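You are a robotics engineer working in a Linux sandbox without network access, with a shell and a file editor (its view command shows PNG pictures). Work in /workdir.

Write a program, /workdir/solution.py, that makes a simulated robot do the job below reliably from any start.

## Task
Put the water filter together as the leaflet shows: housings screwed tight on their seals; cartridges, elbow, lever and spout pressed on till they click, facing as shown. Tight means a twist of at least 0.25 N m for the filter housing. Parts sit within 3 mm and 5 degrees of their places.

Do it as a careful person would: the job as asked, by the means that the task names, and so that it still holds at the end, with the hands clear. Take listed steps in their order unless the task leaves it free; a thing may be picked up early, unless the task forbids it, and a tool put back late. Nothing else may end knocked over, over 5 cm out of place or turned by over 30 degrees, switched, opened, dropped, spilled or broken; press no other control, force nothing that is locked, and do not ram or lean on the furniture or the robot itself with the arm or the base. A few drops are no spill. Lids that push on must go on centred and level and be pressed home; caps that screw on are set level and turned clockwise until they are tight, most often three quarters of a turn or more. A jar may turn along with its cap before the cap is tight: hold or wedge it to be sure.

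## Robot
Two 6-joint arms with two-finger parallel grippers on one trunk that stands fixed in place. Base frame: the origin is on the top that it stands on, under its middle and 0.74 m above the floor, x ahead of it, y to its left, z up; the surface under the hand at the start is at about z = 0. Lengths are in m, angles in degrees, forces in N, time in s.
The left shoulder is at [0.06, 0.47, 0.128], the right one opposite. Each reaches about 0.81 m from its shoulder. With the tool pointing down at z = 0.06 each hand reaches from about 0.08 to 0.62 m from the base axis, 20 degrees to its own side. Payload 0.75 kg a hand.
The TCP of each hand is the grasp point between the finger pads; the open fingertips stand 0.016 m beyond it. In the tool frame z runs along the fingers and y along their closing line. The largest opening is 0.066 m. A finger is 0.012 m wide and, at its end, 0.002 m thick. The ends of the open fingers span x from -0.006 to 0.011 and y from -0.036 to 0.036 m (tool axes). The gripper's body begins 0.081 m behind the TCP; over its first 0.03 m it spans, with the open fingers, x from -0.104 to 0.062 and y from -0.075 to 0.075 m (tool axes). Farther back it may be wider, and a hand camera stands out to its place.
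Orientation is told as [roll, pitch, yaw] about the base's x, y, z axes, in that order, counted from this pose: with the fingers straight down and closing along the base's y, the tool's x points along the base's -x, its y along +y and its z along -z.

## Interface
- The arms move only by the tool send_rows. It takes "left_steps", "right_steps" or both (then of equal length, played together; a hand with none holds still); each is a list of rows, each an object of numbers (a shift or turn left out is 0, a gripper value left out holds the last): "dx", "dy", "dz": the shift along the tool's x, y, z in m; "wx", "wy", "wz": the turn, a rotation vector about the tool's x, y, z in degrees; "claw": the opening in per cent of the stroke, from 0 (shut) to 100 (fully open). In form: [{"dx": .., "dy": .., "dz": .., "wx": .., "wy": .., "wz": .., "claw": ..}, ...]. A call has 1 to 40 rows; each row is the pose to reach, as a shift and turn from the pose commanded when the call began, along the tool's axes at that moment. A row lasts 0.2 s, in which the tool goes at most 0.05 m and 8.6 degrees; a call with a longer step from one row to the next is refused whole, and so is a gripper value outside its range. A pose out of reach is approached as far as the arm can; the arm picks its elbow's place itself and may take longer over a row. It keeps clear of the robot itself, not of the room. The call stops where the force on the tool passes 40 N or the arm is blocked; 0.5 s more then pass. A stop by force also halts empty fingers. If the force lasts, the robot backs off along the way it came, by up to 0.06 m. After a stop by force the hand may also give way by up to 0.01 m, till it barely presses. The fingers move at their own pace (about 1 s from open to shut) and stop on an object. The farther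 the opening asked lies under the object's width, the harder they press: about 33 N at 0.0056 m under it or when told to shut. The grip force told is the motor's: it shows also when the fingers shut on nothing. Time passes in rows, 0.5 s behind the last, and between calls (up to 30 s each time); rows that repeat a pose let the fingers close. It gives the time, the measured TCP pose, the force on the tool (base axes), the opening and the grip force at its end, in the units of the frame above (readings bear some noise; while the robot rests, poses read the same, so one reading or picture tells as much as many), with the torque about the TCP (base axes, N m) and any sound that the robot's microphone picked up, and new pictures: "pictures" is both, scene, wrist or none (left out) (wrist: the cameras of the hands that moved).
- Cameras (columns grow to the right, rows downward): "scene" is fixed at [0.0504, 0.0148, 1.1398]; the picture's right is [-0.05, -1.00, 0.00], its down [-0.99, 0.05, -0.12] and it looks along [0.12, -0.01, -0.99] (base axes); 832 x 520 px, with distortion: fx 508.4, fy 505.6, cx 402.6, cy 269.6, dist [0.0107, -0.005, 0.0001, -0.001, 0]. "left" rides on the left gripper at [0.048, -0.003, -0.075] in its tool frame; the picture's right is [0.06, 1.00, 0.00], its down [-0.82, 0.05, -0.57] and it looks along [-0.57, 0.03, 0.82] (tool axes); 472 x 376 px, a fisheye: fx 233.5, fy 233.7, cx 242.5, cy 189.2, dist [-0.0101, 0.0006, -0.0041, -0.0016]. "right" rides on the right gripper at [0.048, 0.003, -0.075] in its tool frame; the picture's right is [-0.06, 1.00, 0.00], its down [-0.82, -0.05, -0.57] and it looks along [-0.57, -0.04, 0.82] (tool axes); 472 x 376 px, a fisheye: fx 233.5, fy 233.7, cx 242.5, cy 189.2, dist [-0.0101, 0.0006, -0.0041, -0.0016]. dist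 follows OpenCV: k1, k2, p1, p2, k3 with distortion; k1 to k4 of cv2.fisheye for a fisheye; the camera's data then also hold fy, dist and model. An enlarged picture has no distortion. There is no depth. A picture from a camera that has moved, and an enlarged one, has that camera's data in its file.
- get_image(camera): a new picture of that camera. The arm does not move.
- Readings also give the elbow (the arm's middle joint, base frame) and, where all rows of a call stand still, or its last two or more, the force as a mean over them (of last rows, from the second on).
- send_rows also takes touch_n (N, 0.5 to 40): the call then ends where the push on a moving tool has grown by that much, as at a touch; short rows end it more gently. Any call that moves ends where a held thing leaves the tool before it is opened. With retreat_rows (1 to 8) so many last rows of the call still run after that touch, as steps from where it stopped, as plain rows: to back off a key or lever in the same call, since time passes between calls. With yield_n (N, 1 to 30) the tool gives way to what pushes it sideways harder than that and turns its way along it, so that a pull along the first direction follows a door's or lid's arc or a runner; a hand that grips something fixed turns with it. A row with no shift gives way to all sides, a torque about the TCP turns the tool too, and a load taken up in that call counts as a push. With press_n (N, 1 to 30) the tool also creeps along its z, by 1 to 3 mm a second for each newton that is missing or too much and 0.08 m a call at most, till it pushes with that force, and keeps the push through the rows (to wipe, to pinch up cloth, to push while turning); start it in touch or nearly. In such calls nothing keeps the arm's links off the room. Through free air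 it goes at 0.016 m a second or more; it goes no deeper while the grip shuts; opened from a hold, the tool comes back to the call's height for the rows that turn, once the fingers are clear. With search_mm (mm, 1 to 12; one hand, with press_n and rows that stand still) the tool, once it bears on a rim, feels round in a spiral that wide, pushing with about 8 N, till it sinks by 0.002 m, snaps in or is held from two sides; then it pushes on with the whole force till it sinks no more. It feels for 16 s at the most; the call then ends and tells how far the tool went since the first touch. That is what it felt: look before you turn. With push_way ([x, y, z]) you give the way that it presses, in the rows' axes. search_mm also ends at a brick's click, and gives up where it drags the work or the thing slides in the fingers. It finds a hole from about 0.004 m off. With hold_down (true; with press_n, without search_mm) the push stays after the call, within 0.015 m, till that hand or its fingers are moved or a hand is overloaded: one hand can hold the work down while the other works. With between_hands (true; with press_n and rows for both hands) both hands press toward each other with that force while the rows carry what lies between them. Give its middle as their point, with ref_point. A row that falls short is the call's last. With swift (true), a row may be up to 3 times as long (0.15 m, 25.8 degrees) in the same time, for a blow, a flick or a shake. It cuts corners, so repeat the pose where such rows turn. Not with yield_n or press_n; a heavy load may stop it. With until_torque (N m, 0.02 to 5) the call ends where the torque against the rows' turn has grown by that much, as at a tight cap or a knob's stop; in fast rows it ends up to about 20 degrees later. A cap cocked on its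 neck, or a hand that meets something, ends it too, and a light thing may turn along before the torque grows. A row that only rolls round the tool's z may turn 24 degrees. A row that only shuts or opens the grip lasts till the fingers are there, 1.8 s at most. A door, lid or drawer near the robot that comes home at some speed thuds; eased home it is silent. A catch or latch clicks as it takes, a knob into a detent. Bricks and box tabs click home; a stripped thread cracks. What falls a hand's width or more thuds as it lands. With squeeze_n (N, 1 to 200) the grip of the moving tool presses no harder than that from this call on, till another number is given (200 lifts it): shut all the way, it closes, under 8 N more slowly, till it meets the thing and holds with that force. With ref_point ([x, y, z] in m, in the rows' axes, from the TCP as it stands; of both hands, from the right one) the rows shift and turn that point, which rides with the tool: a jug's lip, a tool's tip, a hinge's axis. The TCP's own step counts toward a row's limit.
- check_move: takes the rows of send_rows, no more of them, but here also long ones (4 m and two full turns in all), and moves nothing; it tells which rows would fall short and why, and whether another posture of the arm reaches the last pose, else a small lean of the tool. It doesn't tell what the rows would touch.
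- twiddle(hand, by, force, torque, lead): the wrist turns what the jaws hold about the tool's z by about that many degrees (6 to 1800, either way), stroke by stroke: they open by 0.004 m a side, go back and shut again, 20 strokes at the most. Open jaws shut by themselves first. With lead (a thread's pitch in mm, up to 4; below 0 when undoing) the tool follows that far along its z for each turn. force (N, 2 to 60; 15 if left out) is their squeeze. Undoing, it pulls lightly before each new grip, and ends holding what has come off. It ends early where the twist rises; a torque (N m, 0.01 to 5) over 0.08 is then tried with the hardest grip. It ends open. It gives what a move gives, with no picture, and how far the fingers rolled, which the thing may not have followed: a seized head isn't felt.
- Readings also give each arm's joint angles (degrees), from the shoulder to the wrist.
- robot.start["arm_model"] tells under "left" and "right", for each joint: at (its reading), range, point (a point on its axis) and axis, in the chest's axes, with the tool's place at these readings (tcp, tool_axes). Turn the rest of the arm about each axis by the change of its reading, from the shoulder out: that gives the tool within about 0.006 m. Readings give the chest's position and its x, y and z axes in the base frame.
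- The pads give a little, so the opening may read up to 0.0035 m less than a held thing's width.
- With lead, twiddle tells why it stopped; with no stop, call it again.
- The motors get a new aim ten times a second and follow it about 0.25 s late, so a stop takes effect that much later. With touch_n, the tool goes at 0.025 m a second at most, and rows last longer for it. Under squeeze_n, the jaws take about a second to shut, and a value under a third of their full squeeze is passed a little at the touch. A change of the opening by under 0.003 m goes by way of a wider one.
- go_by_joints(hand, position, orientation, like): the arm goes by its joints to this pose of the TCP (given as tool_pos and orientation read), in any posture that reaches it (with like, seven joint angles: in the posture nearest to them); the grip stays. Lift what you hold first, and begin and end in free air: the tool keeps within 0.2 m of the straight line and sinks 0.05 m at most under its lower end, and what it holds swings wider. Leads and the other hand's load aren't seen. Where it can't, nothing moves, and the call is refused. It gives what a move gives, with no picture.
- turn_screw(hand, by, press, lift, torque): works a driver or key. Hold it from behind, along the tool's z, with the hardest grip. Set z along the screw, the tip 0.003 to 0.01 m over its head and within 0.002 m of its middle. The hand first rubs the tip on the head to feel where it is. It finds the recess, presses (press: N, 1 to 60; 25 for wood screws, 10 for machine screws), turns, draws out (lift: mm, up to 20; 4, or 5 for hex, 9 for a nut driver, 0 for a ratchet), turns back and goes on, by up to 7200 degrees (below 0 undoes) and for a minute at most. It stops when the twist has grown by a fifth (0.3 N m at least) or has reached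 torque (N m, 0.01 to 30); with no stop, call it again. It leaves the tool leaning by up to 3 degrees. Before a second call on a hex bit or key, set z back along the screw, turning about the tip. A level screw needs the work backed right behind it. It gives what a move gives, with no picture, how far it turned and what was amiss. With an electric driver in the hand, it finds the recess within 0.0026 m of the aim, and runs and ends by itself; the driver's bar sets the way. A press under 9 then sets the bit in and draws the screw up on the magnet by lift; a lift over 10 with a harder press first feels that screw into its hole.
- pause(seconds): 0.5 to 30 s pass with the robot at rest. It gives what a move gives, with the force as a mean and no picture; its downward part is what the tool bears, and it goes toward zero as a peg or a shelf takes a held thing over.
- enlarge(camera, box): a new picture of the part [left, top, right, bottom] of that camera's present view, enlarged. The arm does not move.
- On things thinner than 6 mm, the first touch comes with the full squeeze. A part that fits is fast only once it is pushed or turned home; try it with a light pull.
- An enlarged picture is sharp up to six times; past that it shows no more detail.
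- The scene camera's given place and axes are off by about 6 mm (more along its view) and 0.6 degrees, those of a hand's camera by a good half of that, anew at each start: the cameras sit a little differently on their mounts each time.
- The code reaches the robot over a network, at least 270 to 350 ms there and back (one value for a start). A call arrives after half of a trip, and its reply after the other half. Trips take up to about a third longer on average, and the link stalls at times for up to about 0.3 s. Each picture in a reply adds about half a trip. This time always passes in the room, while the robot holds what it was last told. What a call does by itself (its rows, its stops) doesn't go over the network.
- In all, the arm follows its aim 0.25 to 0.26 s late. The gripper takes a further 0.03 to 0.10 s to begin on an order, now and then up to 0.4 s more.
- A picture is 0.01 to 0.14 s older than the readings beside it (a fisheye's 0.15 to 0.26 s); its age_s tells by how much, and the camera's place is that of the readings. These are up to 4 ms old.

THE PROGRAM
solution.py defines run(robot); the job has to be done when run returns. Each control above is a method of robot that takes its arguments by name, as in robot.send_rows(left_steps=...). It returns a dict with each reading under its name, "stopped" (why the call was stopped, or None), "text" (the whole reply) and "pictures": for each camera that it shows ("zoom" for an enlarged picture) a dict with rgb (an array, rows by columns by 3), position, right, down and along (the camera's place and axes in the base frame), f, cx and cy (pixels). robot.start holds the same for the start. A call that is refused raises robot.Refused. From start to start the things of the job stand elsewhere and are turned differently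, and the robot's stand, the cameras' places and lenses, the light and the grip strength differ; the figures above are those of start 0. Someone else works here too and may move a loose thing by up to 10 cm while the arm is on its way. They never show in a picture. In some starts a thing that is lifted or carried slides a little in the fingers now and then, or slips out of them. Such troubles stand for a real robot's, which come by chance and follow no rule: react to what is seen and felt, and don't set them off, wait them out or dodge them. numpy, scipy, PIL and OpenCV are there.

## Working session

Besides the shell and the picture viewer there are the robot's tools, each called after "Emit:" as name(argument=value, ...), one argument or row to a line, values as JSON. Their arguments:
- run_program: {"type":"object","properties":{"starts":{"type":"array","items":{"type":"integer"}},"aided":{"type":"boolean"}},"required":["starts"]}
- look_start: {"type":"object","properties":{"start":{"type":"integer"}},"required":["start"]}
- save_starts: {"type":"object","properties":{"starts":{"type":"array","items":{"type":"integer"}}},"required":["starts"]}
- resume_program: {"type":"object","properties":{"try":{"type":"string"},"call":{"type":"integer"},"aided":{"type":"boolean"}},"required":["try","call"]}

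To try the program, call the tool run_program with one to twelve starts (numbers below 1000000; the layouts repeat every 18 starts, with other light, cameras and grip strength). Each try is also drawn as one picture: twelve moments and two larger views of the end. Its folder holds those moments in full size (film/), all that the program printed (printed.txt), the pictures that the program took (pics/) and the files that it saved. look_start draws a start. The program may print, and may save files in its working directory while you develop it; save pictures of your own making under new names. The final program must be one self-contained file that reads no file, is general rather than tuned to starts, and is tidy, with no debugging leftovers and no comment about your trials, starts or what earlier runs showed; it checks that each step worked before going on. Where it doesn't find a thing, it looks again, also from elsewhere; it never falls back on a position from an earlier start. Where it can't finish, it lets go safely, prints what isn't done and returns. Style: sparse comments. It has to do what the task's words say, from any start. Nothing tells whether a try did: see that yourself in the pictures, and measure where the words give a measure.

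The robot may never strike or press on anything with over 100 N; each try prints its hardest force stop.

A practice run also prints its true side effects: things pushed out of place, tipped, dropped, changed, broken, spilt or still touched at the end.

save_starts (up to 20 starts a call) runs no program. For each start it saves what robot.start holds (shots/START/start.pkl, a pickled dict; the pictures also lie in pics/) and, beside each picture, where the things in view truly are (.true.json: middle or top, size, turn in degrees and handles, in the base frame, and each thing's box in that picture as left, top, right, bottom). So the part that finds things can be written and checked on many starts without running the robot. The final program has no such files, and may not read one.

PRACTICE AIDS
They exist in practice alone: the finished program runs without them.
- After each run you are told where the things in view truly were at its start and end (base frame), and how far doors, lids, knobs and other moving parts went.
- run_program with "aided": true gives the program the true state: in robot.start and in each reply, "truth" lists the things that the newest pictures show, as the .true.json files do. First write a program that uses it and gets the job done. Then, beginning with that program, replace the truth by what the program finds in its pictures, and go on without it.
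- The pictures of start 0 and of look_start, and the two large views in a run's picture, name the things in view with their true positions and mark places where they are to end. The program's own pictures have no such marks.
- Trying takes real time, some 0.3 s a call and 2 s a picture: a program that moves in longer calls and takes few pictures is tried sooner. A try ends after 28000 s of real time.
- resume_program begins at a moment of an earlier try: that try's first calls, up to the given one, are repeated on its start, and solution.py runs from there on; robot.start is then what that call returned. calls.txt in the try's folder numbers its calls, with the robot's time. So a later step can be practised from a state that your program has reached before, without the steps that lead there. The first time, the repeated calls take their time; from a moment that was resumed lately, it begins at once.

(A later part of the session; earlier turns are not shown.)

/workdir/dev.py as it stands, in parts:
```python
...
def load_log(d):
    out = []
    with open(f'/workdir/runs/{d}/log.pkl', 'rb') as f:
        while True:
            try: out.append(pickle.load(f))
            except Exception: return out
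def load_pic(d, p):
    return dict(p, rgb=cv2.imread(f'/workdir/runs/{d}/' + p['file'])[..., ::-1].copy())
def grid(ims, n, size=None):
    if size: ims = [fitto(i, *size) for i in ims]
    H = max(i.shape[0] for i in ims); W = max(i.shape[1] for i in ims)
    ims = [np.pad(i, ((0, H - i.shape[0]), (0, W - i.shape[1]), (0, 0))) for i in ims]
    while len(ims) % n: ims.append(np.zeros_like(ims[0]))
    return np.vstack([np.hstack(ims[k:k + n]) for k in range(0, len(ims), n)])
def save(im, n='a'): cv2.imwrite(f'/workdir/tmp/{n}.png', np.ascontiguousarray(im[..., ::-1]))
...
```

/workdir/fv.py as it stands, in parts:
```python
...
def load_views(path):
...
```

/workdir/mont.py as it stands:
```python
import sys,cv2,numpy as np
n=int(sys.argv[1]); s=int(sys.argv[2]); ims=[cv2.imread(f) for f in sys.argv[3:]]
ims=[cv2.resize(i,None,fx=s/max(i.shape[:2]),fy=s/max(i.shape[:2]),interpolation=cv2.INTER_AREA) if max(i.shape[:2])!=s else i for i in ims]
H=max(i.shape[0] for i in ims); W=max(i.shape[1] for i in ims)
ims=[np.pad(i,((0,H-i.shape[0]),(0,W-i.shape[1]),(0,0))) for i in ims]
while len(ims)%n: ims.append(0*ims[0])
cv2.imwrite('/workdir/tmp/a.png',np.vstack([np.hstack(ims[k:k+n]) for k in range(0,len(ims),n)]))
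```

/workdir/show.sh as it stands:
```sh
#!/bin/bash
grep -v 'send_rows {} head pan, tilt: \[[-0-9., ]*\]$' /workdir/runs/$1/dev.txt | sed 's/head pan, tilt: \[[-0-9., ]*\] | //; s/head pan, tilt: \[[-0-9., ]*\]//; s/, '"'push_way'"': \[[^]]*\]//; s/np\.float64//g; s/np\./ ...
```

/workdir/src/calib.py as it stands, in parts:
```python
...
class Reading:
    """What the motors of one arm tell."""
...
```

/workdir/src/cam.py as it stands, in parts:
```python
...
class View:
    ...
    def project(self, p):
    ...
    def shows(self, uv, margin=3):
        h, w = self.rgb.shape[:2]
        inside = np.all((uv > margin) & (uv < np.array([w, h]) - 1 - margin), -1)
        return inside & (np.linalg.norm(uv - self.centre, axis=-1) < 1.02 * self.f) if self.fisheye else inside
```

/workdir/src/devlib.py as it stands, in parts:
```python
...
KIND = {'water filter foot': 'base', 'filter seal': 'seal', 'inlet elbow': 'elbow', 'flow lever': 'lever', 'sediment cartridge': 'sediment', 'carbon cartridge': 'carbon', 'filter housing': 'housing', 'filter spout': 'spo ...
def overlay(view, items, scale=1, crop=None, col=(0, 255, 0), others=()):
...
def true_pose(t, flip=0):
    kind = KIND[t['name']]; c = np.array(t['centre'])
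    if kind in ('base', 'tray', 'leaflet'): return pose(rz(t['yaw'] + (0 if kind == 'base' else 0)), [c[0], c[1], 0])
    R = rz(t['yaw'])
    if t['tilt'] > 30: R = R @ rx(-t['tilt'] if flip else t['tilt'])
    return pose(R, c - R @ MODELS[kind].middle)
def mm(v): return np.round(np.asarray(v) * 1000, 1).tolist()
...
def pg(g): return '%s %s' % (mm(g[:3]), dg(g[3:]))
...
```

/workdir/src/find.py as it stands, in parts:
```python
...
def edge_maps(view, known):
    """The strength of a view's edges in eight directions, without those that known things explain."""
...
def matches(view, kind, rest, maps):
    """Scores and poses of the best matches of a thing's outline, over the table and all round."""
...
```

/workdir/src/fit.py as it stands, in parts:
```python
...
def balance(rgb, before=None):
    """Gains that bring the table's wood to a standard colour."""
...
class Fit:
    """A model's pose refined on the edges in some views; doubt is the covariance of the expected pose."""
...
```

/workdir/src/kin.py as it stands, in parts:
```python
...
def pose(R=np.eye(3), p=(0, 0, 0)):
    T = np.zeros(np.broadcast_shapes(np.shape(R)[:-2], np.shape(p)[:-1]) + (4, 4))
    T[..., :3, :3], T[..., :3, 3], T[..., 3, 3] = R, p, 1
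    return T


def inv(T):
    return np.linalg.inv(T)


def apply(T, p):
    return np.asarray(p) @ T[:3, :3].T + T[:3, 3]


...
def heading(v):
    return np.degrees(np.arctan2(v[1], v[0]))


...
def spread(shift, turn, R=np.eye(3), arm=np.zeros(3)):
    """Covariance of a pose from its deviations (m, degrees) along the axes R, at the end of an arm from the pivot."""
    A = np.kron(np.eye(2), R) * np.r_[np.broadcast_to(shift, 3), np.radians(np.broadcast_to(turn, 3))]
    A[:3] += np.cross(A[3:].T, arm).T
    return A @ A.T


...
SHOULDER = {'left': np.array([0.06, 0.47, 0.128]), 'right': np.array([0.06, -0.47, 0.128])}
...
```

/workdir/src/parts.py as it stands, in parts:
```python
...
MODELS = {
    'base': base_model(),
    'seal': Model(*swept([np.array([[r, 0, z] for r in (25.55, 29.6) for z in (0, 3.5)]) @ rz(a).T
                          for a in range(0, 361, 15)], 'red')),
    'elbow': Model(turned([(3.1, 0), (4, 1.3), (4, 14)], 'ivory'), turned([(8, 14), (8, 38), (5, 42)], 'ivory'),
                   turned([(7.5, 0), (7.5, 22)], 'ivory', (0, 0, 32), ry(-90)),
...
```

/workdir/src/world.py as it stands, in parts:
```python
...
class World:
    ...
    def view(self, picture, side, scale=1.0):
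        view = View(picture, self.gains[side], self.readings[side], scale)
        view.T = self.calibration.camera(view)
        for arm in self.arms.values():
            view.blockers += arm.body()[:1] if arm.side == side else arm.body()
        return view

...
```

Emit:
run_program(
  starts=[21,22,23,24,25,26,27,28,29,30,31,32],
  aided=true,
)

```text
start 21: the program ran to its end; ended at 118 s after 47 calls; force stops 0; side effects: none; picture: runs/017_start21/film.png
truly, at the start (base frame, m): water filter foot middle [0.336, -0.035, 0.03], turned -92.0 degrees; filter seal middle [0.282, 0.335, 0.015], turned 90.0 degrees; filter seal middle [0.282, 0.225, 0.015], turned 90.0 degrees; inlet elbow middle [0.478, 0.006, 0.008], turned -83.0 degrees; flow lever middle [0.18, -0.128, 0.012], turned 95.0 degrees; sediment cartridge middle [0.423, 0.373, 0.054], turned -43.0 degrees; carbon cartridge middle [0.038, 0.233, 0.05], turned 116.0 degrees; filter housing middle [0.467, -0.165, 0.072], turned 13.0 degrees; filter housing middle [0.265, -0.31, 0.076], turned 12.0 degrees; filter spout middle [0.409, -0.385, 0.088], turned -81.0 degrees; grey cartridge tray middle [0.357, 0.28, 0.01], turned -90.0 degrees; grey housing tray middle [0.345, -0.395, 0.01], turned -81.0 degrees; filter leaflet middle [0.625, -0.04, 0.133], turned -90.0 degrees
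truly, at the end (base frame, m): water filter foot middle [0.336, -0.035, 0.03], turned -92.0 degrees; filter seal middle [0.282, 0.335, 0.015], turned 90.0 degrees; filter seal middle [0.282, 0.225, 0.015], turned 90.0 degrees; inlet elbow middle [0.478, 0.006, 0.008], turned -83.0 degrees; flow lever middle [0.18, -0.128, 0.012], turned 95.0 degrees; sediment cartridge middle [0.423, 0.373, 0.054], turned -43.0 degrees; carbon cartridge middle [0.038, 0.233, 0.05], turned 116.0 degrees; filter housing middle [0.467, -0.165, 0.072], turned 13.0 degrees; filter housing middle [0.265, -0.31, 0.076], turned 12.0 degrees; filter spout middle [0.409, -0.385, 0.088], turned -81.0 degrees; grey housing tray middle [0.345, -0.395, 0.01], turned -81.0 degrees; grey cartridge tray middle [0.357, 0.28, 0.01], turned -90.0 degrees

start 22: the program ran to its end; ended at 49 s after 25 calls; force stops 0; side effects: none; picture: runs/017_start22/film.png
truly, at the start (base frame, m): water filter foot middle [0.315, -0.034, 0.03], turned -92.0 degrees; filter seal middle [0.202, 0.372, 0.015], turned 88.0 degrees; filter seal middle [0.198, 0.262, 0.015], turned 88.0 degrees; inlet elbow middle [0.302, 0.192, 0.013], turned -176.0 degrees; flow lever middle [0.19, -0.354, 0.016], turned 163.0 degrees; carbon cartridge middle [0.179, 0.051, 0.05], turned 107.0 degrees; filter housing middle [0.489, -0.298, 0.072], turned -104.0 degrees; filter housing middle [0.215, -0.22, 0.076], turned 57.0 degrees; filter spout middle [0.351, -0.314, 0.088], turned -93.0 degrees; grey housing tray middle [0.286, -0.31, 0.01], turned -93.0 degrees; filter leaflet middle [0.575, 0.01, 0.133], turned -90.0 degrees; grey cartridge tray middle [0.275, 0.314, 0.01], turned -92.0 degrees
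truly, at the end (base frame, m): water filter foot middle [0.315, -0.034, 0.03], turned -92.0 degrees; filter seal middle [0.202, 0.372, 0.015], turned 88.0 degrees; filter seal middle [0.198, 0.262, 0.015], turned 88.0 degrees; inlet elbow middle [0.302, 0.192, 0.013], turned -176.0 degrees; flow lever middle [0.19, -0.354, 0.016], turned 163.0 degrees; sediment cartridge middle [0.461, 0.338, 0.05], turned 107.0 degrees; carbon cartridge middle [0.179, 0.051, 0.05], turned 107.0 degrees; filter housing middle [0.489, -0.298, 0.072], turned -104.0 degrees; filter housing middle [0.215, -0.22, 0.076], turned 57.0 degrees; filter spout middle [0.351, -0.314, 0.088], turned -93.0 degrees; grey housing tray middle [0.286, -0.31, 0.01], turned -93.0 degrees; grey cartridge tray middle [0.275, 0.314, 0.01], turned -92.0 degrees
Stopped: the left hand's camera does not find the base. Not done: .

start 23: the program ran to its end; ended at 123 s after 48 calls; force stops 0; side effects: none; picture: runs/017_start23/film.png
truly, at the start (base frame, m): water filter foot middle [0.24, 0.062, 0.03], turned -91.0 degrees; filter seal middle [0.22, 0.38, 0.015], turned 90.0 degrees; filter seal middle [0.22, 0.27, 0.015], turned 90.0 degrees; inlet elbow middle [0.377, 0.036, 0.008], turned 48.0 degrees; flow lever middle [0.231, -0.117, 0.012], turned 146.0 degrees; sediment cartridge middle [0.365, 0.384, 0.054], turned -39.0 degrees; carbon cartridge middle [0.366, 0.523, 0.05], turned 116.0 degrees; filter housing middle [0.394, -0.055, 0.072], turned -130.0 degrees; filter housing middle [0.359, -0.409, 0.076], turned 138.0 degrees; filter spout middle [0.333, -0.308, 0.088], turned -90.0 degrees; filter leaflet middle [0.575, 0.01, 0.133], turned -90.0 degrees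; grey cartridge tray middle [0.295, 0.325, 0.01], turned -90.0 degrees; grey housing tray middle [0.268, -0.308, 0.01], turned -90.0 degrees
truly, at the end (base frame, m): water filter foot middle [0.24, 0.062, 0.03], turned -91.0 degrees; filter seal middle [0.22, 0.38, 0.015], turned 90.0 degrees; filter seal middle [0.22, 0.27, 0.015], turned 90.0 degrees; inlet elbow middle [0.377, 0.036, 0.008], turned 48.0 degrees; flow lever middle [0.231, -0.117, 0.012], turned 146.0 degrees; sediment cartridge middle [0.365, 0.384, 0.054], turned -39.0 degrees; carbon cartridge middle [0.366, 0.523, 0.05], turned 116.0 degrees; filter housing middle [0.394, -0.055, 0.072], turned -130.0 degrees; filter housing middle [0.359, -0.409, 0.076], turned 138.0 degrees; filter spout middle [0.333, -0.308, 0.088], turned -90.0 degrees; grey cartridge tray middle [0.295, 0.325, 0.01], turned -90.0 degrees; grey housing tray middle [0.268, -0.308, 0.01], turned -90.0 degrees

start 24: the program ran to its end; ended at 156 s after 64 calls; force stops 0; side effects: none; picture: runs/017_start24/film.png
truly, at the start (base frame, m): water filter foot middle [0.419, -0.07, 0.03], turned -86.0 degrees; filter seal middle [0.254, 0.368, 0.015], turned 90.0 degrees; filter seal middle [0.254, 0.258, 0.015], turned 90.0 degrees; inlet elbow middle [0.381, 0.318, 0.012], turned -155.0 degrees; flow lever middle [0.521, -0.417, 0.012], turned -160.0 degrees; sediment cartridge middle [0.119, 0.112, 0.05], turned -67.0 degrees; carbon cartridge middle [0.296, -0.002, 0.05], turned 99.0 degrees; filter housing middle [0.214, -0.145, 0.072], turned -106.0 degrees; filter housing middle [0.385, -0.288, 0.076], turned -169.0 degrees; filter spout middle [0.391, -0.355, 0.088], turned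 -92.0 degrees; grey housing tray middle [0.326, -0.353, 0.01], turned -92.0 degrees; grey cartridge tray middle [0.329, 0.312, 0.01], turned -90.0 degrees; filter leaflet middle [0.624, -0.061, 0.133], turned -90.0 degrees
truly, at the end (base frame, m): water filter foot middle [0.419, -0.07, 0.03], turned -86.0 degrees; filter seal middle [0.254, 0.368, 0.015], turned 90.0 degrees; filter seal middle [0.254, 0.258, 0.015], turned 90.0 degrees; inlet elbow middle [0.381, 0.318, 0.012], turned -155.0 degrees; flow lever middle [0.521, -0.417, 0.012], turned -160.0 degrees; sediment cartridge middle [0.119, 0.112, 0.05], turned -67.0 degrees; carbon cartridge middle [0.296, -0.002, 0.05], turned 99.0 degrees; filter housing middle [0.214, -0.145, 0.072], turned -106.0 degrees; filter housing middle [0.385, -0.288, 0.076], turned -169.0 degrees; filter spout middle [0.391, -0.355, 0.088], turned -92.0 degrees; grey housing tray middle [0.326, -0.353, 0.01], turned -92.0 degrees; grey cartridge tray middle [0.329, 0.312, 0.01], turned -90.0 degrees

start 25: the program ran to its end; ended at 187 s after 74 calls; force stops 0; side effects: none; picture: runs/017_start25/film.png
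truly, at the start (base frame, m): water filter foot middle [0.225, -0.078, 0.03], turned 114.0 degrees; filter seal middle [0.229, 0.286, 0.015], turned 96.0 degrees; filter seal middle [0.241, 0.176, 0.015], turned 96.0 degrees; inlet elbow middle [0.375, 0.02, 0.008], turned -81.0 degrees; flow lever middle [0.415, -0.074, 0.012], turned 129.0 degrees; sediment cartridge middle [0.093, 0.273, 0.05], turned -16.0 degrees; carbon cartridge middle [0.378, 0.212, 0.054], turned -98.0 degrees; filter housing middle [0.304, -0.303, 0.076], turned -133.0 degrees; filter housing middle [0.405, -0.225, 0.072], turned -118.0 degrees; filter spout middle [0.36, -0.405, 0.088], turned -90.0 degrees; grey cartridge tray middle [0.31, 0.239, 0.01], turned -84.0 degrees; filter leaflet middle [0.576, -0.1, 0.133], turned -90.0 degrees; grey housing tray middle [0.295, -0.405, 0.01], turned -90.0 degrees
truly, at the end (base frame, m): water filter foot middle [0.225, -0.078, 0.03], turned 114.0 degrees; filter seal middle [0.229, 0.286, 0.015], turned 96.0 degrees; filter seal middle [0.241, 0.176, 0.015], turned 96.0 degrees; inlet elbow middle [0.375, 0.02, 0.008], turned -81.0 degrees; flow lever middle [0.415, -0.074, 0.012], turned 129.0 degrees; sediment cartridge middle [0.093, 0.273, 0.05], turned -16.0 degrees; carbon cartridge middle [0.378, 0.212, 0.054], turned -98.0 degrees; filter housing middle [0.304, -0.303, 0.076], turned -133.0 degrees; filter housing middle [0.405, -0.225, 0.072], turned -118.0 degrees; filter spout middle [0.36, -0.405, 0.088], turned -90.0 degrees; grey housing tray middle [0.295, -0.405, 0.01], turned -90.0 degrees; grey cartridge tray middle [0.31, 0.239, 0.01], turned -84.0 degrees

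start 26: the program ran to its end; ended at 185 s after 79 calls; force stops 0; side effects: none; picture: runs/017_start26/film.png
truly, at the start (base frame, m): water filter foot middle [0.304, 0.089, 0.03], turned 38.0 degrees; filter seal middle [0.271, 0.444, 0.015], turned 92.0 degrees; filter seal middle [0.274, 0.335, 0.015], turned 92.0 degrees; inlet elbow middle [0.438, 0.43, 0.012], turned 167.0 degrees; flow lever middle [0.204, -0.356, 0.016], turned -96.0 degrees; sediment cartridge middle [0.383, 0.411, 0.054], turned -119.0 degrees; carbon cartridge middle [0.359, 0.341, 0.054], turned -108.0 degrees; filter housing middle [0.419, -0.087, 0.072], turned -176.0 degrees; filter housing middle [0.313, -0.367, 0.076], turned 13.0 degrees; filter spout middle [0.384, -0.273, 0.088], turned -83.0 degrees; grey housing tray middle [0.32, -0.282, 0.01], turned -83.0 degrees; grey cartridge tray middle [0.347, 0.392, 0.01], turned -88.0 degrees; filter leaflet middle [0.61, 0.027, 0.133], turned -93.0 degrees
truly, at the end (base frame, m): water filter foot middle [0.304, 0.089, 0.03], turned 38.0 degrees; filter seal middle [0.271, 0.444, 0.015], turned 92.0 degrees; filter seal middle [0.274, 0.335, 0.015], turned 92.0 degrees; inlet elbow middle [0.438, 0.43, 0.012], turned 167.0 degrees; flow lever middle [0.204, -0.356, 0.016], turned -96.0 degrees; sediment cartridge middle [0.383, 0.411, 0.054], turned -119.0 degrees; carbon cartridge middle [0.359, 0.341, 0.054], turned -108.0 degrees; filter housing middle [0.419, -0.087, 0.072], turned -176.0 degrees; filter housing middle [0.313, -0.367, 0.076], turned 13.0 degrees; filter spout middle [0.384, -0.273, 0.088], turned -83.0 degrees; grey cartridge tray middle [0.347, 0.392, 0.01], turned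 -88.0 degrees; grey housing tray middle [0.32, -0.282, 0.01], turned -83.0 degrees

start 27: the program ran to its end; ended at 51 s after 25 calls; force stops 0; side effects: none; picture: runs/017_start27/film.png
truly, at the start (base frame, m): water filter foot middle [0.244, 0.02, 0.03], turned 110.0 degrees; filter seal middle [0.194, 0.366, 0.015], turned 96.0 degrees; filter seal middle [0.206, 0.257, 0.015], turned 96.0 degrees; inlet elbow middle [0.279, 0.2, 0.016], turned 60.0 degrees; flow lever middle [0.332, -0.212, 0.016], turned -25.0 degrees; sediment cartridge middle [0.37, 0.426, 0.054], turned 176.0 degrees; carbon cartridge middle [0.274, 0.378, 0.054], turned -177.0 degrees; filter housing middle [0.521, -0.268, 0.072], turned 177.0 degrees; filter housing middle [0.301, -0.406, 0.076], turned 45.0 degrees; filter spout middle [0.333, -0.309, 0.088], turned -91.0 degrees; grey housing tray middle [0.268, -0.308, 0.01], turned -91.0 degrees; filter leaflet middle [0.558, 0.011, 0.133], turned -94.0 degrees; grey cartridge tray middle [0.274, 0.32, 0.01], turned -84.0 degrees
truly, at the end (base frame, m): water filter foot middle [0.244, 0.02, 0.03], turned 110.0 degrees; filter seal middle [0.194, 0.366, 0.015], turned 96.0 degrees; filter seal middle [0.206, 0.257, 0.015], turned 96.0 degrees; inlet elbow middle [0.279, 0.2, 0.016], turned 60.0 degrees; flow lever middle [0.332, -0.212, 0.016], turned -25.0 degrees; sediment cartridge middle [0.37, 0.426, 0.054], turned 176.0 degrees; carbon cartridge middle [0.274, 0.378, 0.054], turned -177.0 degrees; filter housing middle [0.521, -0.268, 0.072], turned 177.0 degrees; filter housing middle [0.301, -0.406, 0.076], turned 45.0 degrees; filter spout middle [0.333, -0.309, 0.088], turned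 -91.0 degrees; grey cartridge tray middle [0.274, 0.32, 0.01], turned -84.0 degrees; grey housing tray middle [0.268, -0.308, 0.01], turned -91.0 degrees
Stopped: the left hand's camera does not find the base. Not done: .

start 28: the program ran to its end; ended at 111 s after 46 calls; force stops 0; side effects: none; picture: runs/017_start28/film.png
truly, at the start (base frame, m): water filter foot middle [0.371, 0.102, 0.03], turned 7.0 degrees; filter seal middle [0.248, 0.414, 0.015], turned 94.0 degrees; filter seal middle [0.255, 0.304, 0.015], turned 94.0 degrees; inlet elbow middle [0.547, 0.362, 0.008], turned 23.0 degrees; flow lever middle [0.195, 0.162, 0.012], turned -64.0 degrees; sediment cartridge middle [0.428, 0.453, 0.054], turned -46.0 degrees; carbon cartridge middle [0.407, 0.573, 0.05], turned 97.0 degrees; filter housing middle [0.4, -0.043, 0.072], turned -117.0 degrees; filter housing middle [0.337, -0.219, 0.076], turned 173.0 degrees; filter spout middle [0.389, -0.296, 0.088], turned -85.0 degrees; grey housing tray middle [0.324, -0.302, 0.01], turned -85.0 degrees; grey cartridge tray middle [0.326, 0.364, 0.01], turned -86.0 degrees
truly, at the end (base frame, m): water filter foot middle [0.371, 0.102, 0.03], turned 7.0 degrees; filter seal middle [0.248, 0.414, 0.015], turned 94.0 degrees; filter seal middle [0.255, 0.304, 0.015], turned 94.0 degrees; inlet elbow middle [0.547, 0.362, 0.008], turned 23.0 degrees; flow lever middle [0.195, 0.162, 0.012], turned -64.0 degrees; sediment cartridge middle [0.428, 0.453, 0.054], turned -46.0 degrees; carbon cartridge middle [0.407, 0.573, 0.05], turned 97.0 degrees; filter housing middle [0.4, -0.043, 0.072], turned -117.0 degrees; filter housing middle [0.337, -0.219, 0.076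], turned 173.0 degrees; filter spout middle [0.389, -0.296, 0.088], turned -85.0 degrees; grey cartridge tray middle [0.326, 0.364, 0.01], turned -86.0 degrees; grey housing tray middle [0.324, -0.302, 0.01], turned -85.0 degrees

start 29: the program ran to its end; ended at 158 s after 61 calls; force stops 0; side effects: none; picture: runs/017_start29/film.png
truly, at the start (base frame, m): water filter foot middle [0.387, 0.112, 0.03], turned 175.0 degrees; filter seal middle [0.266, 0.428, 0.015], turned 90.0 degrees; filter seal middle [0.265, 0.318, 0.015], turned 90.0 degrees; inlet elbow middle [0.347, 0.311, 0.012], turned -33.0 degrees; flow lever middle [0.117, -0.065, 0.012], turned -94.0 degrees; sediment cartridge middle [0.628, 0.366, 0.05], turned 39.0 degrees; carbon cartridge middle [0.191, 0.045, 0.05], turned -92.0 degrees; filter housing middle [0.221, -0.204, 0.076], turned 178.0 degrees; filter housing middle [0.244, -0.33, 0.076], turned -129.0 degrees; filter spout middle [0.373, -0.291, 0.088], turned -100.0 degrees; grey housing tray middle [0.309, -0.28, 0.01], turned -100.0 degrees; grey cartridge tray middle [0.34, 0.372, 0.01], turned -90.0 degrees; filter leaflet middle [0.625, 0.06, 0.133], turned -90.0 degrees
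truly, at the end (base frame, m): water filter foot middle [0.387, 0.112, 0.03], turned 175.0 degrees; filter seal middle [0.266, 0.428, 0.015], turned 90.0 degrees; filter seal middle [0.265, 0.318, 0.015], turned 90.0 degrees; inlet elbow middle [0.347, 0.311, 0.012], turned -33.0 degrees; flow lever middle [0.117, -0.065, 0.012], turned -94.0 degrees; sediment cartridge middle [0.628, 0.366, 0.05], turned 39.0 degrees; carbon cartridge middle [0.191, 0.045, 0.05], turned -92.0 degrees; filter housing middle [0.221, -0.204, 0.076], turned 178.0 degrees; filter housing middle [0.244, -0.33, 0.076], turned -129.0 degrees; filter spout middle [0.373, -0.291, 0.088], turned -100.0 degrees; grey cartridge tray middle [0.34, 0.372, 0.01], turned -90.0 degrees; grey housing tray middle [0.309, -0.28, 0.01], turned -100.0 degrees

start 30: the program ran to its end; ended at 117 s after 46 calls; force stops 0; side effects: none; picture: runs/017_start30/film.png
truly, at the start (base frame, m): water filter foot middle [0.283, -0.063, 0.03], turned -96.0 degrees; filter seal middle [0.243, 0.302, 0.015], turned 93.0 degrees; filter seal middle [0.249, 0.192, 0.015], turned 93.0 degrees; inlet elbow middle [0.63, 0.236, 0.008], turned -80.0 degrees; flow lever middle [0.311, -0.326, 0.016], turned 108.0 degrees; sediment cartridge middle [0.394, 0.323, 0.054], turned -136.0 degrees; carbon cartridge middle [0.539, 0.161, 0.05], turned 94.0 degrees; filter housing middle [0.467, -0.08, 0.072], turned 13.0 degrees; filter housing middle [0.435, -0.213, 0.072], turned -168.0 degrees; filter spout middle [0.41, -0.405, 0.088], turned -90.0 degrees; grey cartridge tray middle [0.321, 0.251, 0.01], turned -87.0 degrees; grey housing tray middle [0.345, -0.405, 0.01], turned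 -90.0 degrees; filter leaflet middle [0.617, -0.143, 0.133], turned -91.0 degrees
truly, at the end (base frame, m): water filter foot middle [0.283, -0.063, 0.03], turned -96.0 degrees; filter seal middle [0.243, 0.302, 0.015], turned 93.0 degrees; filter seal middle [0.249, 0.192, 0.015], turned 93.0 degrees; inlet elbow middle [0.63, 0.236, 0.008], turned -80.0 degrees; flow lever middle [0.311, -0.326, 0.016], turned 108.0 degrees; sediment cartridge middle [0.394, 0.323, 0.054], turned -136.0 degrees; carbon cartridge middle [0.539, 0.161, 0.05], turned 94.0 degrees; filter housing middle [0.467, -0.08, 0.072], turned 13.0 degrees; filter housing middle [0.435, -0.213, 0.072], turned -168.0 degrees; filter spout middle [0.41, -0.405, 0.088], turned -90.0 degrees; grey housing tray middle [0.345, -0.405, 0.01], turned -90.0 degrees; grey cartridge tray middle [0.321, 0.251, 0.01], turned -87.0 degrees

start 31: the program ran to its end; ended at 108 s after 46 calls; force stops 0; side effects: none; picture: runs/017_start31/film.png
truly, at the start (base frame, m): water filter foot middle [0.335, 0.051, 0.03], turned -95.0 degrees; filter seal middle [0.27, 0.43, 0.015], turned 90.0 degrees; filter seal middle [0.27, 0.32, 0.015], turned 90.0 degrees; inlet elbow middle [0.482, 0.138, 0.008], turned -154.0 degrees; flow lever middle [0.206, 0.039, 0.012], turned 61.0 degrees; sediment cartridge middle [0.59, 0.338, 0.05], turned 112.0 degrees; carbon cartridge middle [0.319, 0.57, 0.05], turned -108.0 degrees; filter housing middle [0.329, -0.352, 0.076], turned -153.0 degrees; filter housing middle [0.156, -0.113, 0.072], turned 64.0 degrees; filter spout middle [0.421, -0.255, 0.088], turned -93.0 degrees; grey cartridge tray middle [0.345, 0.375, 0.01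], turned -90.0 degrees; grey housing tray middle [0.357, -0.252, 0.01], turned -93.0 degrees
truly, at the end (base frame, m): water filter foot middle [0.335, 0.051, 0.03], turned -95.0 degrees; filter seal middle [0.27, 0.43, 0.015], turned 90.0 degrees; filter seal middle [0.27, 0.32, 0.015], turned 90.0 degrees; inlet elbow middle [0.482, 0.138, 0.008], turned -154.0 degrees; flow lever middle [0.206, 0.039, 0.012], turned 61.0 degrees; sediment cartridge middle [0.59, 0.338, 0.05], turned 112.0 degrees; carbon cartridge middle [0.319, 0.57, 0.05], turned -108.0 degrees; filter housing middle [0.329, -0.352, 0.076], turned -153.0 degrees; filter housing middle [0.156, -0.113, 0.072], turned 64.0 degrees; filter spout middle [0.421, -0.255, 0.088], turned -93.0 degrees; grey cartridge tray middle [0.345, 0.375, 0.01], turned -90.0 degrees

start 32: the program ran to its end; ended at 158 s after 61 calls; force stops 0; side effects: none; picture: runs/017_start32/film.png
truly, at the start (base frame, m): water filter foot middle [0.228, 0.029, 0.03], turned -75.0 degrees; filter seal middle [0.289, 0.412, 0.015], turned 94.0 degrees; filter seal middle [0.297, 0.303, 0.015], turned 94.0 degrees; inlet elbow middle [0.469, 0.103, 0.008], turned 166.0 degrees; flow lever middle [0.188, -0.304, 0.012], turned -2.0 degrees; sediment cartridge middle [0.418, 0.376, 0.054], turned 26.0 degrees; carbon cartridge middle [0.425, 0.026, 0.05], turned 14.0 degrees; filter housing middle [0.151, -0.186, 0.072], turned -15.0 degrees; filter housing middle [0.425, -0.104, 0.072], turned -83.0 degrees; filter spout middle [0.421, -0.318, 0.088], turned -88.0 degrees; grey cartridge tray middle [0.368, 0.363, 0.01], turned -86.0 degrees; grey housing tray middle [0.357, -0.32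, 0.01], turned -88.0 degrees; filter leaflet middle [0.625, 0.01, 0.133], turned -90.0 degrees
truly, at the end (base frame, m): water filter foot middle [0.228, 0.029, 0.03], turned -75.0 degrees; filter seal middle [0.289, 0.412, 0.015], turned 94.0 degrees; filter seal middle [0.297, 0.303, 0.015], turned 94.0 degrees; inlet elbow middle [0.469, 0.103, 0.008], turned 166.0 degrees; flow lever middle [0.188, -0.304, 0.012], turned -2.0 degrees; sediment cartridge middle [0.418, 0.376, 0.054], turned 26.0 degrees; carbon cartridge middle [0.425, 0.026, 0.05], turned 14.0 degrees; filter housing middle [0.151, -0.186, 0.072], turned -15.0 degrees; filter housing middle [0.425, -0.104, 0.072], turned -83.0 degrees; filter spout middle [0.421, -0.318, 0.088], turned -88.0 degrees; grey cartridge tray middle [0.368, 0.363, 0.01], turned -86.0 degrees; grey housing tray middle [0.357, -0.32, 0.01], turned -88.0 degrees
```

```bash
cd /workdir; head -8 tmp/ps.txt; for s in 21 22 23 24 25 26 27 28 29 30 31 32; do echo == $s; ./show.sh 017_start$s | grep -v ' cal ' | cut -c1-200; done
```

```text
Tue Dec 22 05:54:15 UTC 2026
  PID %CPU NLWP CMD
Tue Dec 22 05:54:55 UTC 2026
== 21
[5 12s]   find base [('0.92','0.89'),('0.77','0.70'),('0.66','0.44'),('0.62','0.41'),('0.61','0.39')] (False,'est-true [-11.1,3.9,5.2] yaw -91.6/-92 tilt 0.0/0')
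[47 118s] END cpu 6.331008261
== 22
[5 12s]   find base [('0.63','0.50'),('0.71','0.47'),('0.67','0.46'),('0.62','0.44'),('0.68','0.12')] (False,'est-true [263.0,190.7,5.3] yaw 169.1/-92 tilt 0.0/0')
[8 20s]   find base [('0.62','0.69'),('0.61','0.69'),('0.61','0.54'),('0.63','0.47'),('0.69','0.38')] (False,'est-true [-32.0,-158.9,5.3] yaw 80.2/-92 tilt 0.0/0')
[25 49s] END cpu 8.527198083
== 23
[5 11s]   find base [('0.89','0.93'),('0.77','0.74'),('0.61','0.53'),('0.62','0.49'),('0.61','0.40')] (False,'est-true [6.9,-12.0,5.4] yaw -88.7/-91 tilt 0.0/0')
[48 123s] END cpu 6.226913576
== 24
[5 11s]   find base [('0.71','0.63'),('0.63','0.64'),('0.63','0.60'),('0.64','0.59'),('0.73','0.15')] (False,'est-true [192.0,109.3,5.3] yaw 97.8/-86 tilt 0.0/0')
[8 20s]   find base [('0.62','0.32'),('0.62','0.20'),('0.86','0.00'),('0.79','0.00'),('0.78','0.00')] (False,'est-true [43.3,4.9,5.3] yaw 7.0/-86 tilt 0.0/0')
[11 26s]   find base [('0.67','0.41'),('0.61','0.42'),('0.62','0.39'),('0.60','0.38'),('0.61','0.36')] (False,'est-true [43.3,-130.2,5.3] yaw 105.7/-86 tilt 0.0/0')
[14 33s]   find base [('0.48','0.44'),('0.49','0.41'),('0.43','0.41'),('0.42','0.40'),('0.38','0.39')] (False,'est-true [-101.4,390.7,5.3] yaw 0.0/-86 tilt 0.0/0')
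[15 41s]   find base [] None
[18 44s]   find base [('0.71','0.50'),('0.64','0.47'),('0.64','0.47'),('0.68','0.43'),('0.63','0.44')] (False,'est-true [207.3,-91.6,5.3] yaw 91.6/-86 tilt 0.0/0')
[21 53s]   find base [('0.96','0.97'),('0.76','0.97'),('0.73','0.74'),('0.61','0.38'),('0.62','0.32')] (False,'est-true [15.0,-1.8,5.3] yaw -86.4/-86 tilt 0.0/0')
[64 156s] END cpu 21.625848243
== 25
[5 12s]   find base [('0.65','0.55'),('0.67','0.41'),('0.67','0.41'),('0.69','0.38'),('0.66','0.25')] (False,'est-true [-13.5,-363.3,5.3] yaw 91.6/114 tilt 0.0/0')
[8 20s]   find base [('0.87','0.00'),('0.74','0.00'),('0.74','0.00'),('0.72','0.00'),('0.68','0.00')] (False,'est-true [-13.5,-45.0,5.3] yaw 112.7/114 tilt 0.0/0')
[11 26s]   find base [('0.63','0.45'),('0.64','0.41'),('0.67','0.36'),('0.89','0.00'),('0.74','0.00')] (False,'est-true [-32.8,-382.6,5.3] yaw 84.5/114 tilt 0.0/0')
[14 33s]   find base [('0.43','0.57'),('0.43','0.48'),('0.44','0.44'),('0.49','0.41'),('0.49','0.41')] (False,'est-true [119.7,328.5,5.3] yaw 95.3/114 tilt 0.0/0')
[15 41s]   find base [] None
[18 44s]   find base [('0.56','0.50'),('0.58','0.35'),('0.57','0.10'),('0.56','0.09'),('0.84','0.00')] (False,'est-true [25.1,234.7,5.3] yaw -85.3/114 tilt 0.0/0')
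[21 53s]   find base [('0.58','0.57'),('0.56','0.57'),('0.55','0.22'),('0.56','0.21'),('0.57','0.15')] (False,'est-true [73.3,215.4,5.3] yaw -169.8/114 tilt 0.0/0')
[24 59s]   find base [('0.45','0.37'),('0.48','0.26'),('0.45','0.25'),('0.46','0.23'),('0.48','0.21')] (False,'est-true [333.8,-141.5,5.3] yaw 84.5/114 tilt 0.0/0')
[27 64s]   find base [('0.44','0.46'),('0.45','0.43'),('0.44','0.39'),('0.42','0.40'),('0.42','0.39')] (False,'est-true [353.0,-170.4,5.3] yaw -176.9/114 tilt 0.0/0')
[31 76s]   find base [('0.94','0.93'),('0.73','0.93'),('0.63','0.93'),('0.77','0.70'),('0.66','0.70')] (False,'est-true [-18.1,-8.0,5.4] yaw 113.2/114 tilt 0.0/0')
[74 186s] END cpu 29.054782455
== 26
[5 11s]   find base [('0.69','0.40'),('0.71','0.39'),('0.67','0.37'),('0.68','0.35'),('0.67','0.29')] (False,'est-true [139.0,-723.2,5.3] yaw 98.6/38 tilt 0.0/0')
[8 20s]   find base [('0.57','0.41'),('0.79','0.00'),('0.78','0.00'),('0.68','0.00'),('0.67','0.00')] (False,'est-true [322.3,-154.1,5.3] yaw 91.6/38 tilt 0.0/0')
[11 26s]   find base [('0.61','0.66'),('0.63','0.57'),('0.67','0.53'),('0.64','0.45'),('0.82','0.36')] (False,'est-true [21.4,-12.5,5.4] yaw -142.9/38 tilt 0.0/0')
[14 34s]   find base [('0.46','0.57'),('0.45','0.53'),('0.43','0.34'),('0.49','0.26'),('0.46','0.26')] (False,'est-true [351.2,38.8,5.3] yaw -0.8/38 tilt 0.0/0')
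[15 41s]   find base [] None
[18 45s]   find base [('0.78','0.41'),('0.69','0.41'),('0.64','0.22'),('0.87','0.00'),('0.86','0.00')] (False,'est-true [3.7,13.9,5.4] yaw -144.2/38 tilt 0.0/0')
[21 54s]   find base [('0.63','0.58'),('0.55','0.58'),('0.55','0.24'),('0.56','0.22'),('0.55','0.14')] (False,'est-true [4.0,29.1,5.3] yaw -148.7/38 tilt 0.0/0')
[24 60s]   find base [('0.51','0.42'),('0.47','0.41'),('0.47','0.40'),('0.47','0.38'),('0.49','0.37')] (False,'est-true [42.5,-404.9,5.3] yaw -176.9/38 tilt 0.0/0')
[27 65s]   find base [('0.38','0.45'),('0.42','0.41'),('0.39','0.34'),('0.38','0.33'),('0.44','0.28')] (False,'est-true [-34.6,-376.0,5.3] yaw -85.3/38 tilt 0.0/0')
[31 76s]   find base [('0.70','0.43'),('0.70','0.38'),('0.66','0.39'),('0.68','0.34'),('0.66','0.27')] (False,'est-true [129.4,-694.3,5.3] yaw -71.2/38 tilt 0.0/0')
[34 84s]   find base [('0.59','0.43'),('0.58','0.41'),('0.57','0.38'),('0.57','0.37'),('0.57','0.34')] (False,'est-true [283.7,-183.1,5.3] yaw 84.5/38 tilt 0.0/0')
[37 91s]   find base [('0.75','0.71'),('0.58','0.32'),('0.57','0.27'),('0.57','0.26'),('0.59','0.24')] (False,'est-true [5.8,-18.8,5.5] yaw -144.0/38 tilt 0.0/0')
[79 185s] END cpu 36.033550328
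== 27
[5 12s]   find base [('0.63','0.49'),('0.62','0.48'),('0.64','0.45'),('0.63','0.34'),('0.62','0.21')] (False,'est-true [334.0,136.7,5.3] yaw 169.1/110 tilt 0.0/0')
[8 20s]   find base [('0.67','0.68'),('0.64','0.65'),('0.62','0.58'),('0.70','0.54'),('0.62','0.54')] (False,'est-true [20.4,-178.9,5.3] yaw 177.3/110 tilt 0.0/0')
[25 50s] END cpu 8.550659406
== 28
[5 10s]   find base [('0.85','0.88'),('0.81','0.89'),('0.74','0.71'),('0.63','0.45'),('0.58','0.40')] (False,'est-true [-2.2,-13.0,5.4] yaw 9.2/7 tilt 0.0/0')
[46 111s] END cpu 6.39030718
== 29
[5 12s]   find base [('0.58','0.40'),('0.62','0.38'),('0.58','0.28'),('0.59','0.27'),('0.58','0.27')] (False,'est-true [268.2,54.4,5.3] yaw -176.9/175 tilt 0.0/0')
[8 20s]   find base [('0.55','0.41'),('0.55','0.28'),('0.53','0.23'),('0.54','0.22'),('0.53','0.18')] (False,'est-true [239.3,-138.6,5.3] yaw 91.6/175 tilt 0.0/0')
[11 26s]   find base [('0.60','0.46'),('0.58','0.46'),('0.60','0.43'),('0.59','0.34'),('0.60','0.23')] (False,'est-true [-30.8,-408.6,5.3] yaw -14.8/175 tilt 0.0/0')
[14 34s]   find base [('0.46','0.57'),('0.45','0.54'),('0.46','0.51'),('0.51','0.50'),('0.50','0.48')] (False,'est-true [239.3,25.4,5.3] yaw 162.0/175 tilt 0.0/0')
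[15 41s]   find base [] None
[18 45s]   find base [('0.60','0.86'),('0.65','0.83'),('0.62','0.46'),('0.60','0.42'),('0.61','0.41')] (False,'est-true [-12.4,12.5,5.3] yaw 177.2/175 tilt 0.0/0')
[61 158s] END cpu 19.095593174
== 30
[5 11s]   find base [('0.94','0.91'),('0.62','0.91'),('0.77','0.72'),('0.62','0.72'),('0.64','0.16')] (False,'est-true [-12.6,-2.6,5.4] yaw -98.2/-96 tilt 0.0/0')
[46 116s] END cpu 6.33204939
== 31
[5 10s]   find base [('0.91','0.91'),('0.68','0.91'),('0.59','0.91'),('0.75','0.74'),('0.61','0.39')] (False,'est-true [-8.0,-10.5,5.4] yaw -97.7/-95 tilt 0.0/0')
[46 107s] END cpu 6.287767696
== 32
[5 12s]   find base [('0.57','0.41'),('0.53','0.38'),('0.57','0.37'),('0.53','0.35'),('0.57','0.26')] (False,'est-true [407.9,89.1,5.3] yaw -169.8/-75 tilt 0.0/0')
[8 20s]   find base [('0.54','0.38'),('0.55','0.38'),('0.50','0.36'),('0.56','0.17'),('0.84','0.00')] (False,'est-true [417.6,79.5,5.3] yaw -176.9/-75 tilt 0.0/0')
[11 27s]   find base [('0.59','0.36'),('0.57','0.37'),('0.54','0.32'),('0.53','0.32'),('0.55','0.30')] (False,'est-true [417.6,89.1,5.3] yaw 0.0/-75 tilt 0.0/0')
[14 34s]   find base [('0.50','0.39'),('0.47','0.39'),('0.42','0.39'),('0.49','0.33'),('0.47','0.33')] (False,'est-true [137.8,272.4,5.3] yaw -176.9/-75 tilt 0.0/0')
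[15 42s]   find base [] None
[18 46s]   find base [('0.94','0.95'),('0.85','0.95'),('0.81','0.95'),('0.76','0.75'),('0.68','0.75')] (False,'est-true [1.4,-4.7,5.1] yaw -73.2/-75 tilt 0.0/0')
[61 158s] END cpu 19.660345943
```

```bash
cd /workdir && ls runs/017_start22/p000*; python mont.py 4 472 runs/017_start{22,24,25,26,27,29,32,21}/p0004_*.png
```

```text
runs/017_start22/p0000_left.png
runs/017_start22/p0000_right.png
runs/017_start22/p0000_scene.png
runs/017_start22/p0004_left.png
runs/017_start22/p0005_zoom.png
runs/017_start22/p0007_left.png
runs/017_start22/p0008_zoom.png
```

View /workdir/tmp/a.png

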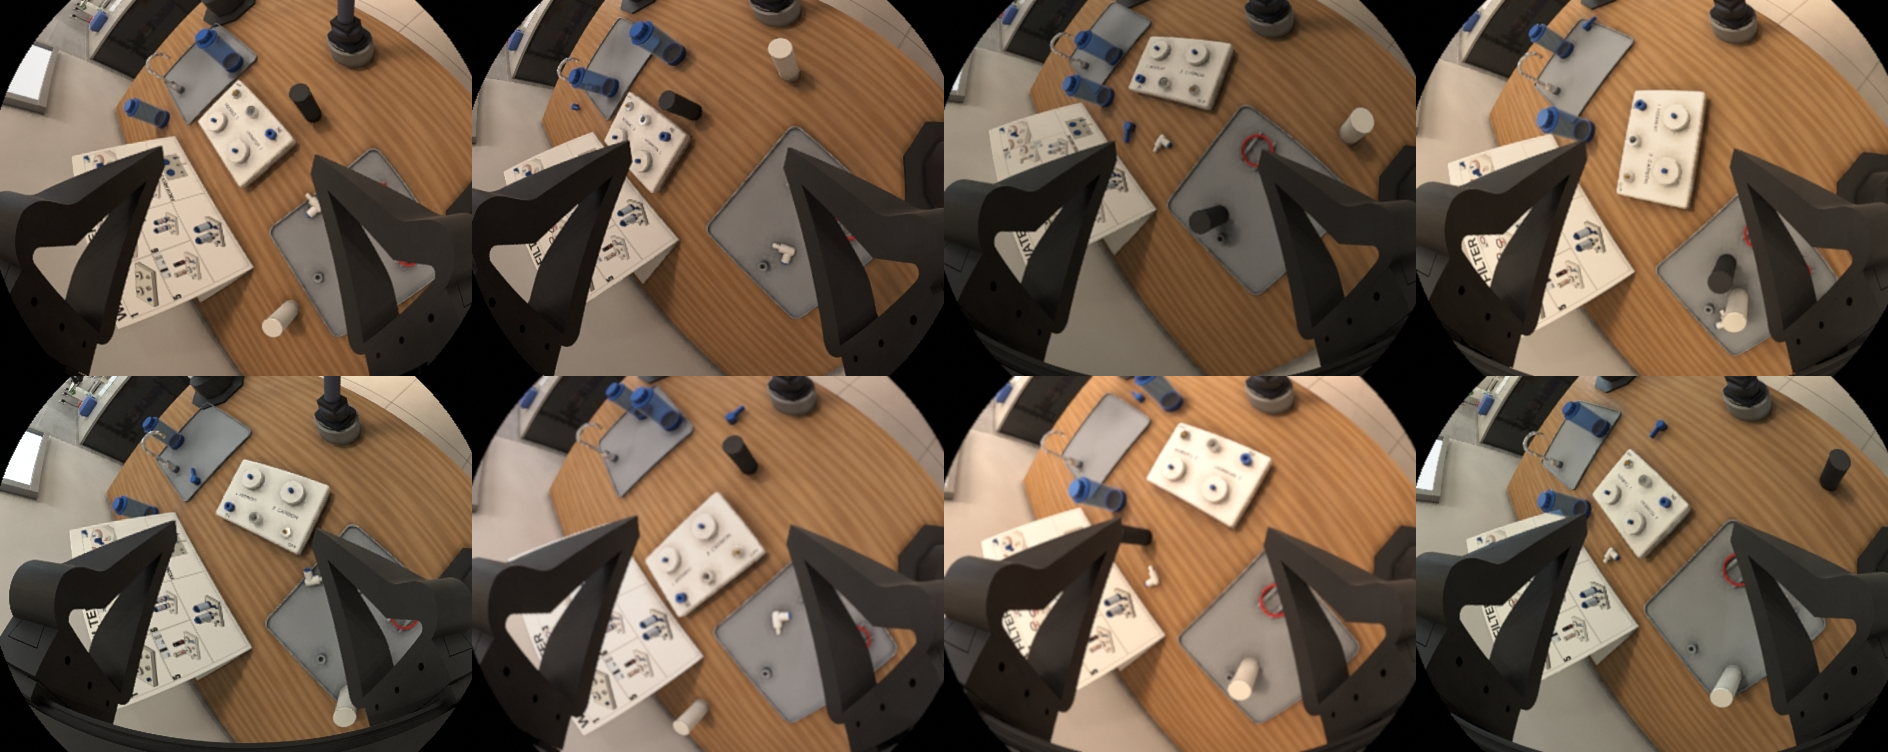

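```bash
cd /workdir && cat >> fv.py <<'EOF'
class Stub:
    class Refused(Exception): pass
def log_views(run, upto=10**6):
    log = load_log(run); r = Stub(); r.start = log[0]; w = World(r); out = []; truth = {}
    for n, d in enumerate(log[:upto + 1]):
        for side in SHOULDER:
            if side + '_tool_pos' in d: w.readings[side] = Reading(side, d)
        if n and d['pics']:
            (c, p), = d['pics'].items(); p = load_pic(run, p); side = d['args']['camera']
            if c != 'zoom': w.gains[side] = balance(p['rgb'], w.gains.get(side))
            out.append(w.view(p, side))
        if d['pics']:
            for t in d.get('truth') or []: truth[t['name'], tuple(t['centre'])] = t
    return w, out, list(truth.values())
EOF
cat > t20.py <<'EOF'
import fv
from fv import *
ims = []
for s in (22,24,25,26,27,29,32,21):
    w, views, truth = log_views('017_start%d' % s, 5); fv.TRUTH = truth
    T = true_pose([t for t in truth if KIND[t['name']] == 'base'][0]); v = views[0]
    t0 = time.time(); maps = edge_maps(v, []); m = matches(v, 'base', pose(), maps)
    m.sort(key=lambda x: -x[0])
    near = [(k, round(x[0], 2), mm(x[1][:2, 3] - T[:2, 3]), round(heading((inv(T) @ x[1])[:, 0]))) for k, x in enumerate(m) if np.linalg.norm(x[1][:2, 3] - T[:2, 3]) < 0.06 and abs(heading((inv(T) @ x[1])[:, 0])) < 15]
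    f = Fit([v], MODELS['base'], T, spread(0.02, 3))
    print(s, len(m), round(time.time() - t0, 1), round(m[0][0], 2), near[:3], round(f.score, 2), pg(f.miss))
    ims.append(overlay(v, [(MODELS['base'], T)]))
save(grid(ims, 4))
EOF
OMP_NUM_THREADS=1 python t20.py
```

```text
22 5876 4.0 0.82 [(0, np.float32(0.82), [-7.0, 46.0], 0), (1, np.float32(0.72), [-7.0, 46.0], -7), (4, np.float32(0.69), [-16.7, 46.0], -7)] 0.9 [-4.4, 32.2, -33.1] [5.0, -0.2, -2.4]
24 5980 3.5 0.76 [(1, np.float32(0.73), [24.0, -43.4], 1), (5, np.float32(0.65), [33.6, -33.7], 15), (12, np.float32(0.62), [14.4, -24.1], 1)] 0.91 [11.4, -17.9, 36.4] [-5.1, 1.9, 4.1]
25 5876 3.5 0.92 [(0, np.float32(0.92), [-13.5, -35.4], -1), (1, np.float32(0.85), [-13.5, -35.4], 6), (2, np.float32(0.77), [-13.5, -16.1], -1)] 0.89 [-10.5, -13.9, 19.4] [-2.8, 2.0, -0.5]
26 5928 3.5 0.86 [(0, np.float32(0.86), [13.6, -38.4], -3), (1, np.float32(0.79), [13.6, -28.7], 4), (14, np.float32(0.67), [13.6, -38.4], -10)] 0.87 [10.5, -26.5, 16.8] [-3.7, -2.2, -0.8]
27 5876 3.6 0.74 [(0, np.float32(0.74), [6.1, 40.3], 3), (1, np.float32(0.68), [6.1, 40.3], -4), (115, np.float32(0.52), [15.7, 30.6], 10)] 0.93 [10.2, 20.4, -31.2] [3.2, -1.4, -0.1]
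29 5928 3.5 0.89 [(0, np.float32(0.89), [7.8, -32.5], 1), (1, np.float32(0.76), [7.8, -32.5], -6), (2, np.float32(0.75), [17.4, -32.5], 1)] 0.85 [-0.2, -23.1, 21.9] [-5.1, -0.8, -0.8]
32 5876 3.5 0.81 [(0, np.float32(0.81), [-16.5, -36.3], -3), (1, np.float32(0.78), [-6.9, -26.6], 4), (2, np.float32(0.76), [-6.9, -26.6], -3)] 0.78 [-9.1, -21.5, 22.6] [-3.5, 0.8, -1.2]
21 5980 3.6 0.92 [(0, np.float32(0.92), [-8.7, 8.4], 0), (1, np.float32(0.87), [-8.7, -1.2], 7), (3, np.float32(0.74), [-18.4, 8.4], -7)] 0.88 [-11.6, 3.9, -1.1] [0.3, 2.1, 0.4]
```

```bash
cd /workdir && cat > t21.py <<'EOF'
import fv
from fv import *
ims = []
for p in sorted(glob.glob('runs/017_*/views*.pkl'))[:4]:
    views, things, truth = load_views(p); fv.TRUTH = truth
    t = [t for t in truth if KIND[t['name']] == 'leaflet'][0]; T = true_pose(t); print(t)
    for v in views[::2]:
        if v.shows(v.project(apply(T, MODELS['leaflet'].corners))).mean() > 0.4:
            f = Fit([v], MODELS['leaflet'], T, spread(0.005, 1))
            print(round(f.score, 2), f.count, pg(f.miss))
            ims.append(overlay(v, [(MODELS['leaflet'], T)]))
save(grid(ims[:12], 4))
EOF
OMP_NUM_THREADS=1 python t21.py
```

```text
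{'name': 'filter leaflet', 'centre': [0.625, -0.04, 0.133], 'size': [0.42, 0.193, 0.265], 'yaw': -90.0, 'tilt': 0, 'foot_top_z': [0.0, 0.265]}
0.94 58.0 [-6.2, -6.6, 5.3] [-0.3, -1.3, -0.9]
0.64 170.0 [-12.0, -6.9, 9.4] [-0.3, -4.4, -0.9]
0.86 140.0 [14.2, 25.2, -14.4] [0.9, -3.5, 0.8]
0.78 182.0 [-14.2, -5.1, 14.2] [0.2, -3.9, -0.2]
0.76 71.0 [8.4, 3.0, -19.7] [0.5, -1.5, 1.0]
{'name': 'filter leaflet', 'centre': [0.575, 0.01, 0.133], 'size': [0.42, 0.193, 0.265], 'yaw': -90.0, 'tilt': 0, 'foot_top_z': [0.0, 0.265]}
1.0 67.0 [-9.5, -6.3, 3.2] [0.2, -3.2, 0.2]
0.66 180.0 [-11.9, -0.2, 11.6] [-0.2, -2.8, 0.2]
0.86 58.0 [-4.5, -4.8, -0.5] [1.5, -0.6, -0.3]
0.63 177.0 [3.8, 15.2, -11.1] [1.5, -1.3, 3.9]
0.69 201.0 [-13.9, 1.3, 10.4] [-0.2, -4.3, 0.6]
0.86 45.0 [-6.7, 3.9, -1.8] [-2.0, -0.8, 0.6]
{'name': 'filter leaflet', 'centre': [0.624, -0.061, 0.133], 'size': [0.42, 0.193, 0.265], 'yaw': -90.0, 'tilt': 0, 'foot_top_z': [0.0, 0.265]}
0.99 94.0 [-14.8, 2.1, 5.0] [-0.7, -2.5, -0.5]
0.93 127.0 [-9.7, -9.5, -13.7] [-2.7, -5.8, -1.5]
0.78 59.0 [-5.1, 6.5, -3.0] [-1.0, -0.6, -0.3]
0.65 175.0 [-4.0, 15.1, -12.4] [3.1, -2.3, 1.3]
0.71 70.0 [-7.1, 8.0, -1.2] [-2.3, -1.2, -0.8]
0.87 72.0 [-8.1, 6.2, 2.7] [0.0, -0.7, 0.1]
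{'name': 'filter leaflet', 'centre': [0.576, -0.1, 0.133], 'size': [0.42, 0.193, 0.265], 'yaw': -90.0, 'tilt': 0, 'foot_top_z': [0.0, 0.265]}
1.0 71.0 [-6.0, -7.0, 8.4] [-0.4, -2.4, -1.0]
0.9 140.0 [1.1, -18.0, -20.7] [0.2, -4.6, -0.6]
0.75 127.0 [15.1, 2.1, -13.5] [0.3, 0.4, -0.1]
0.78 222.0 [-10.9, 2.3, 13.4] [0.4, -4.6, -0.6]
0.67 95.0 [10.0, 7.8, -16.8] [0.6, -1.6, 1.3]
```

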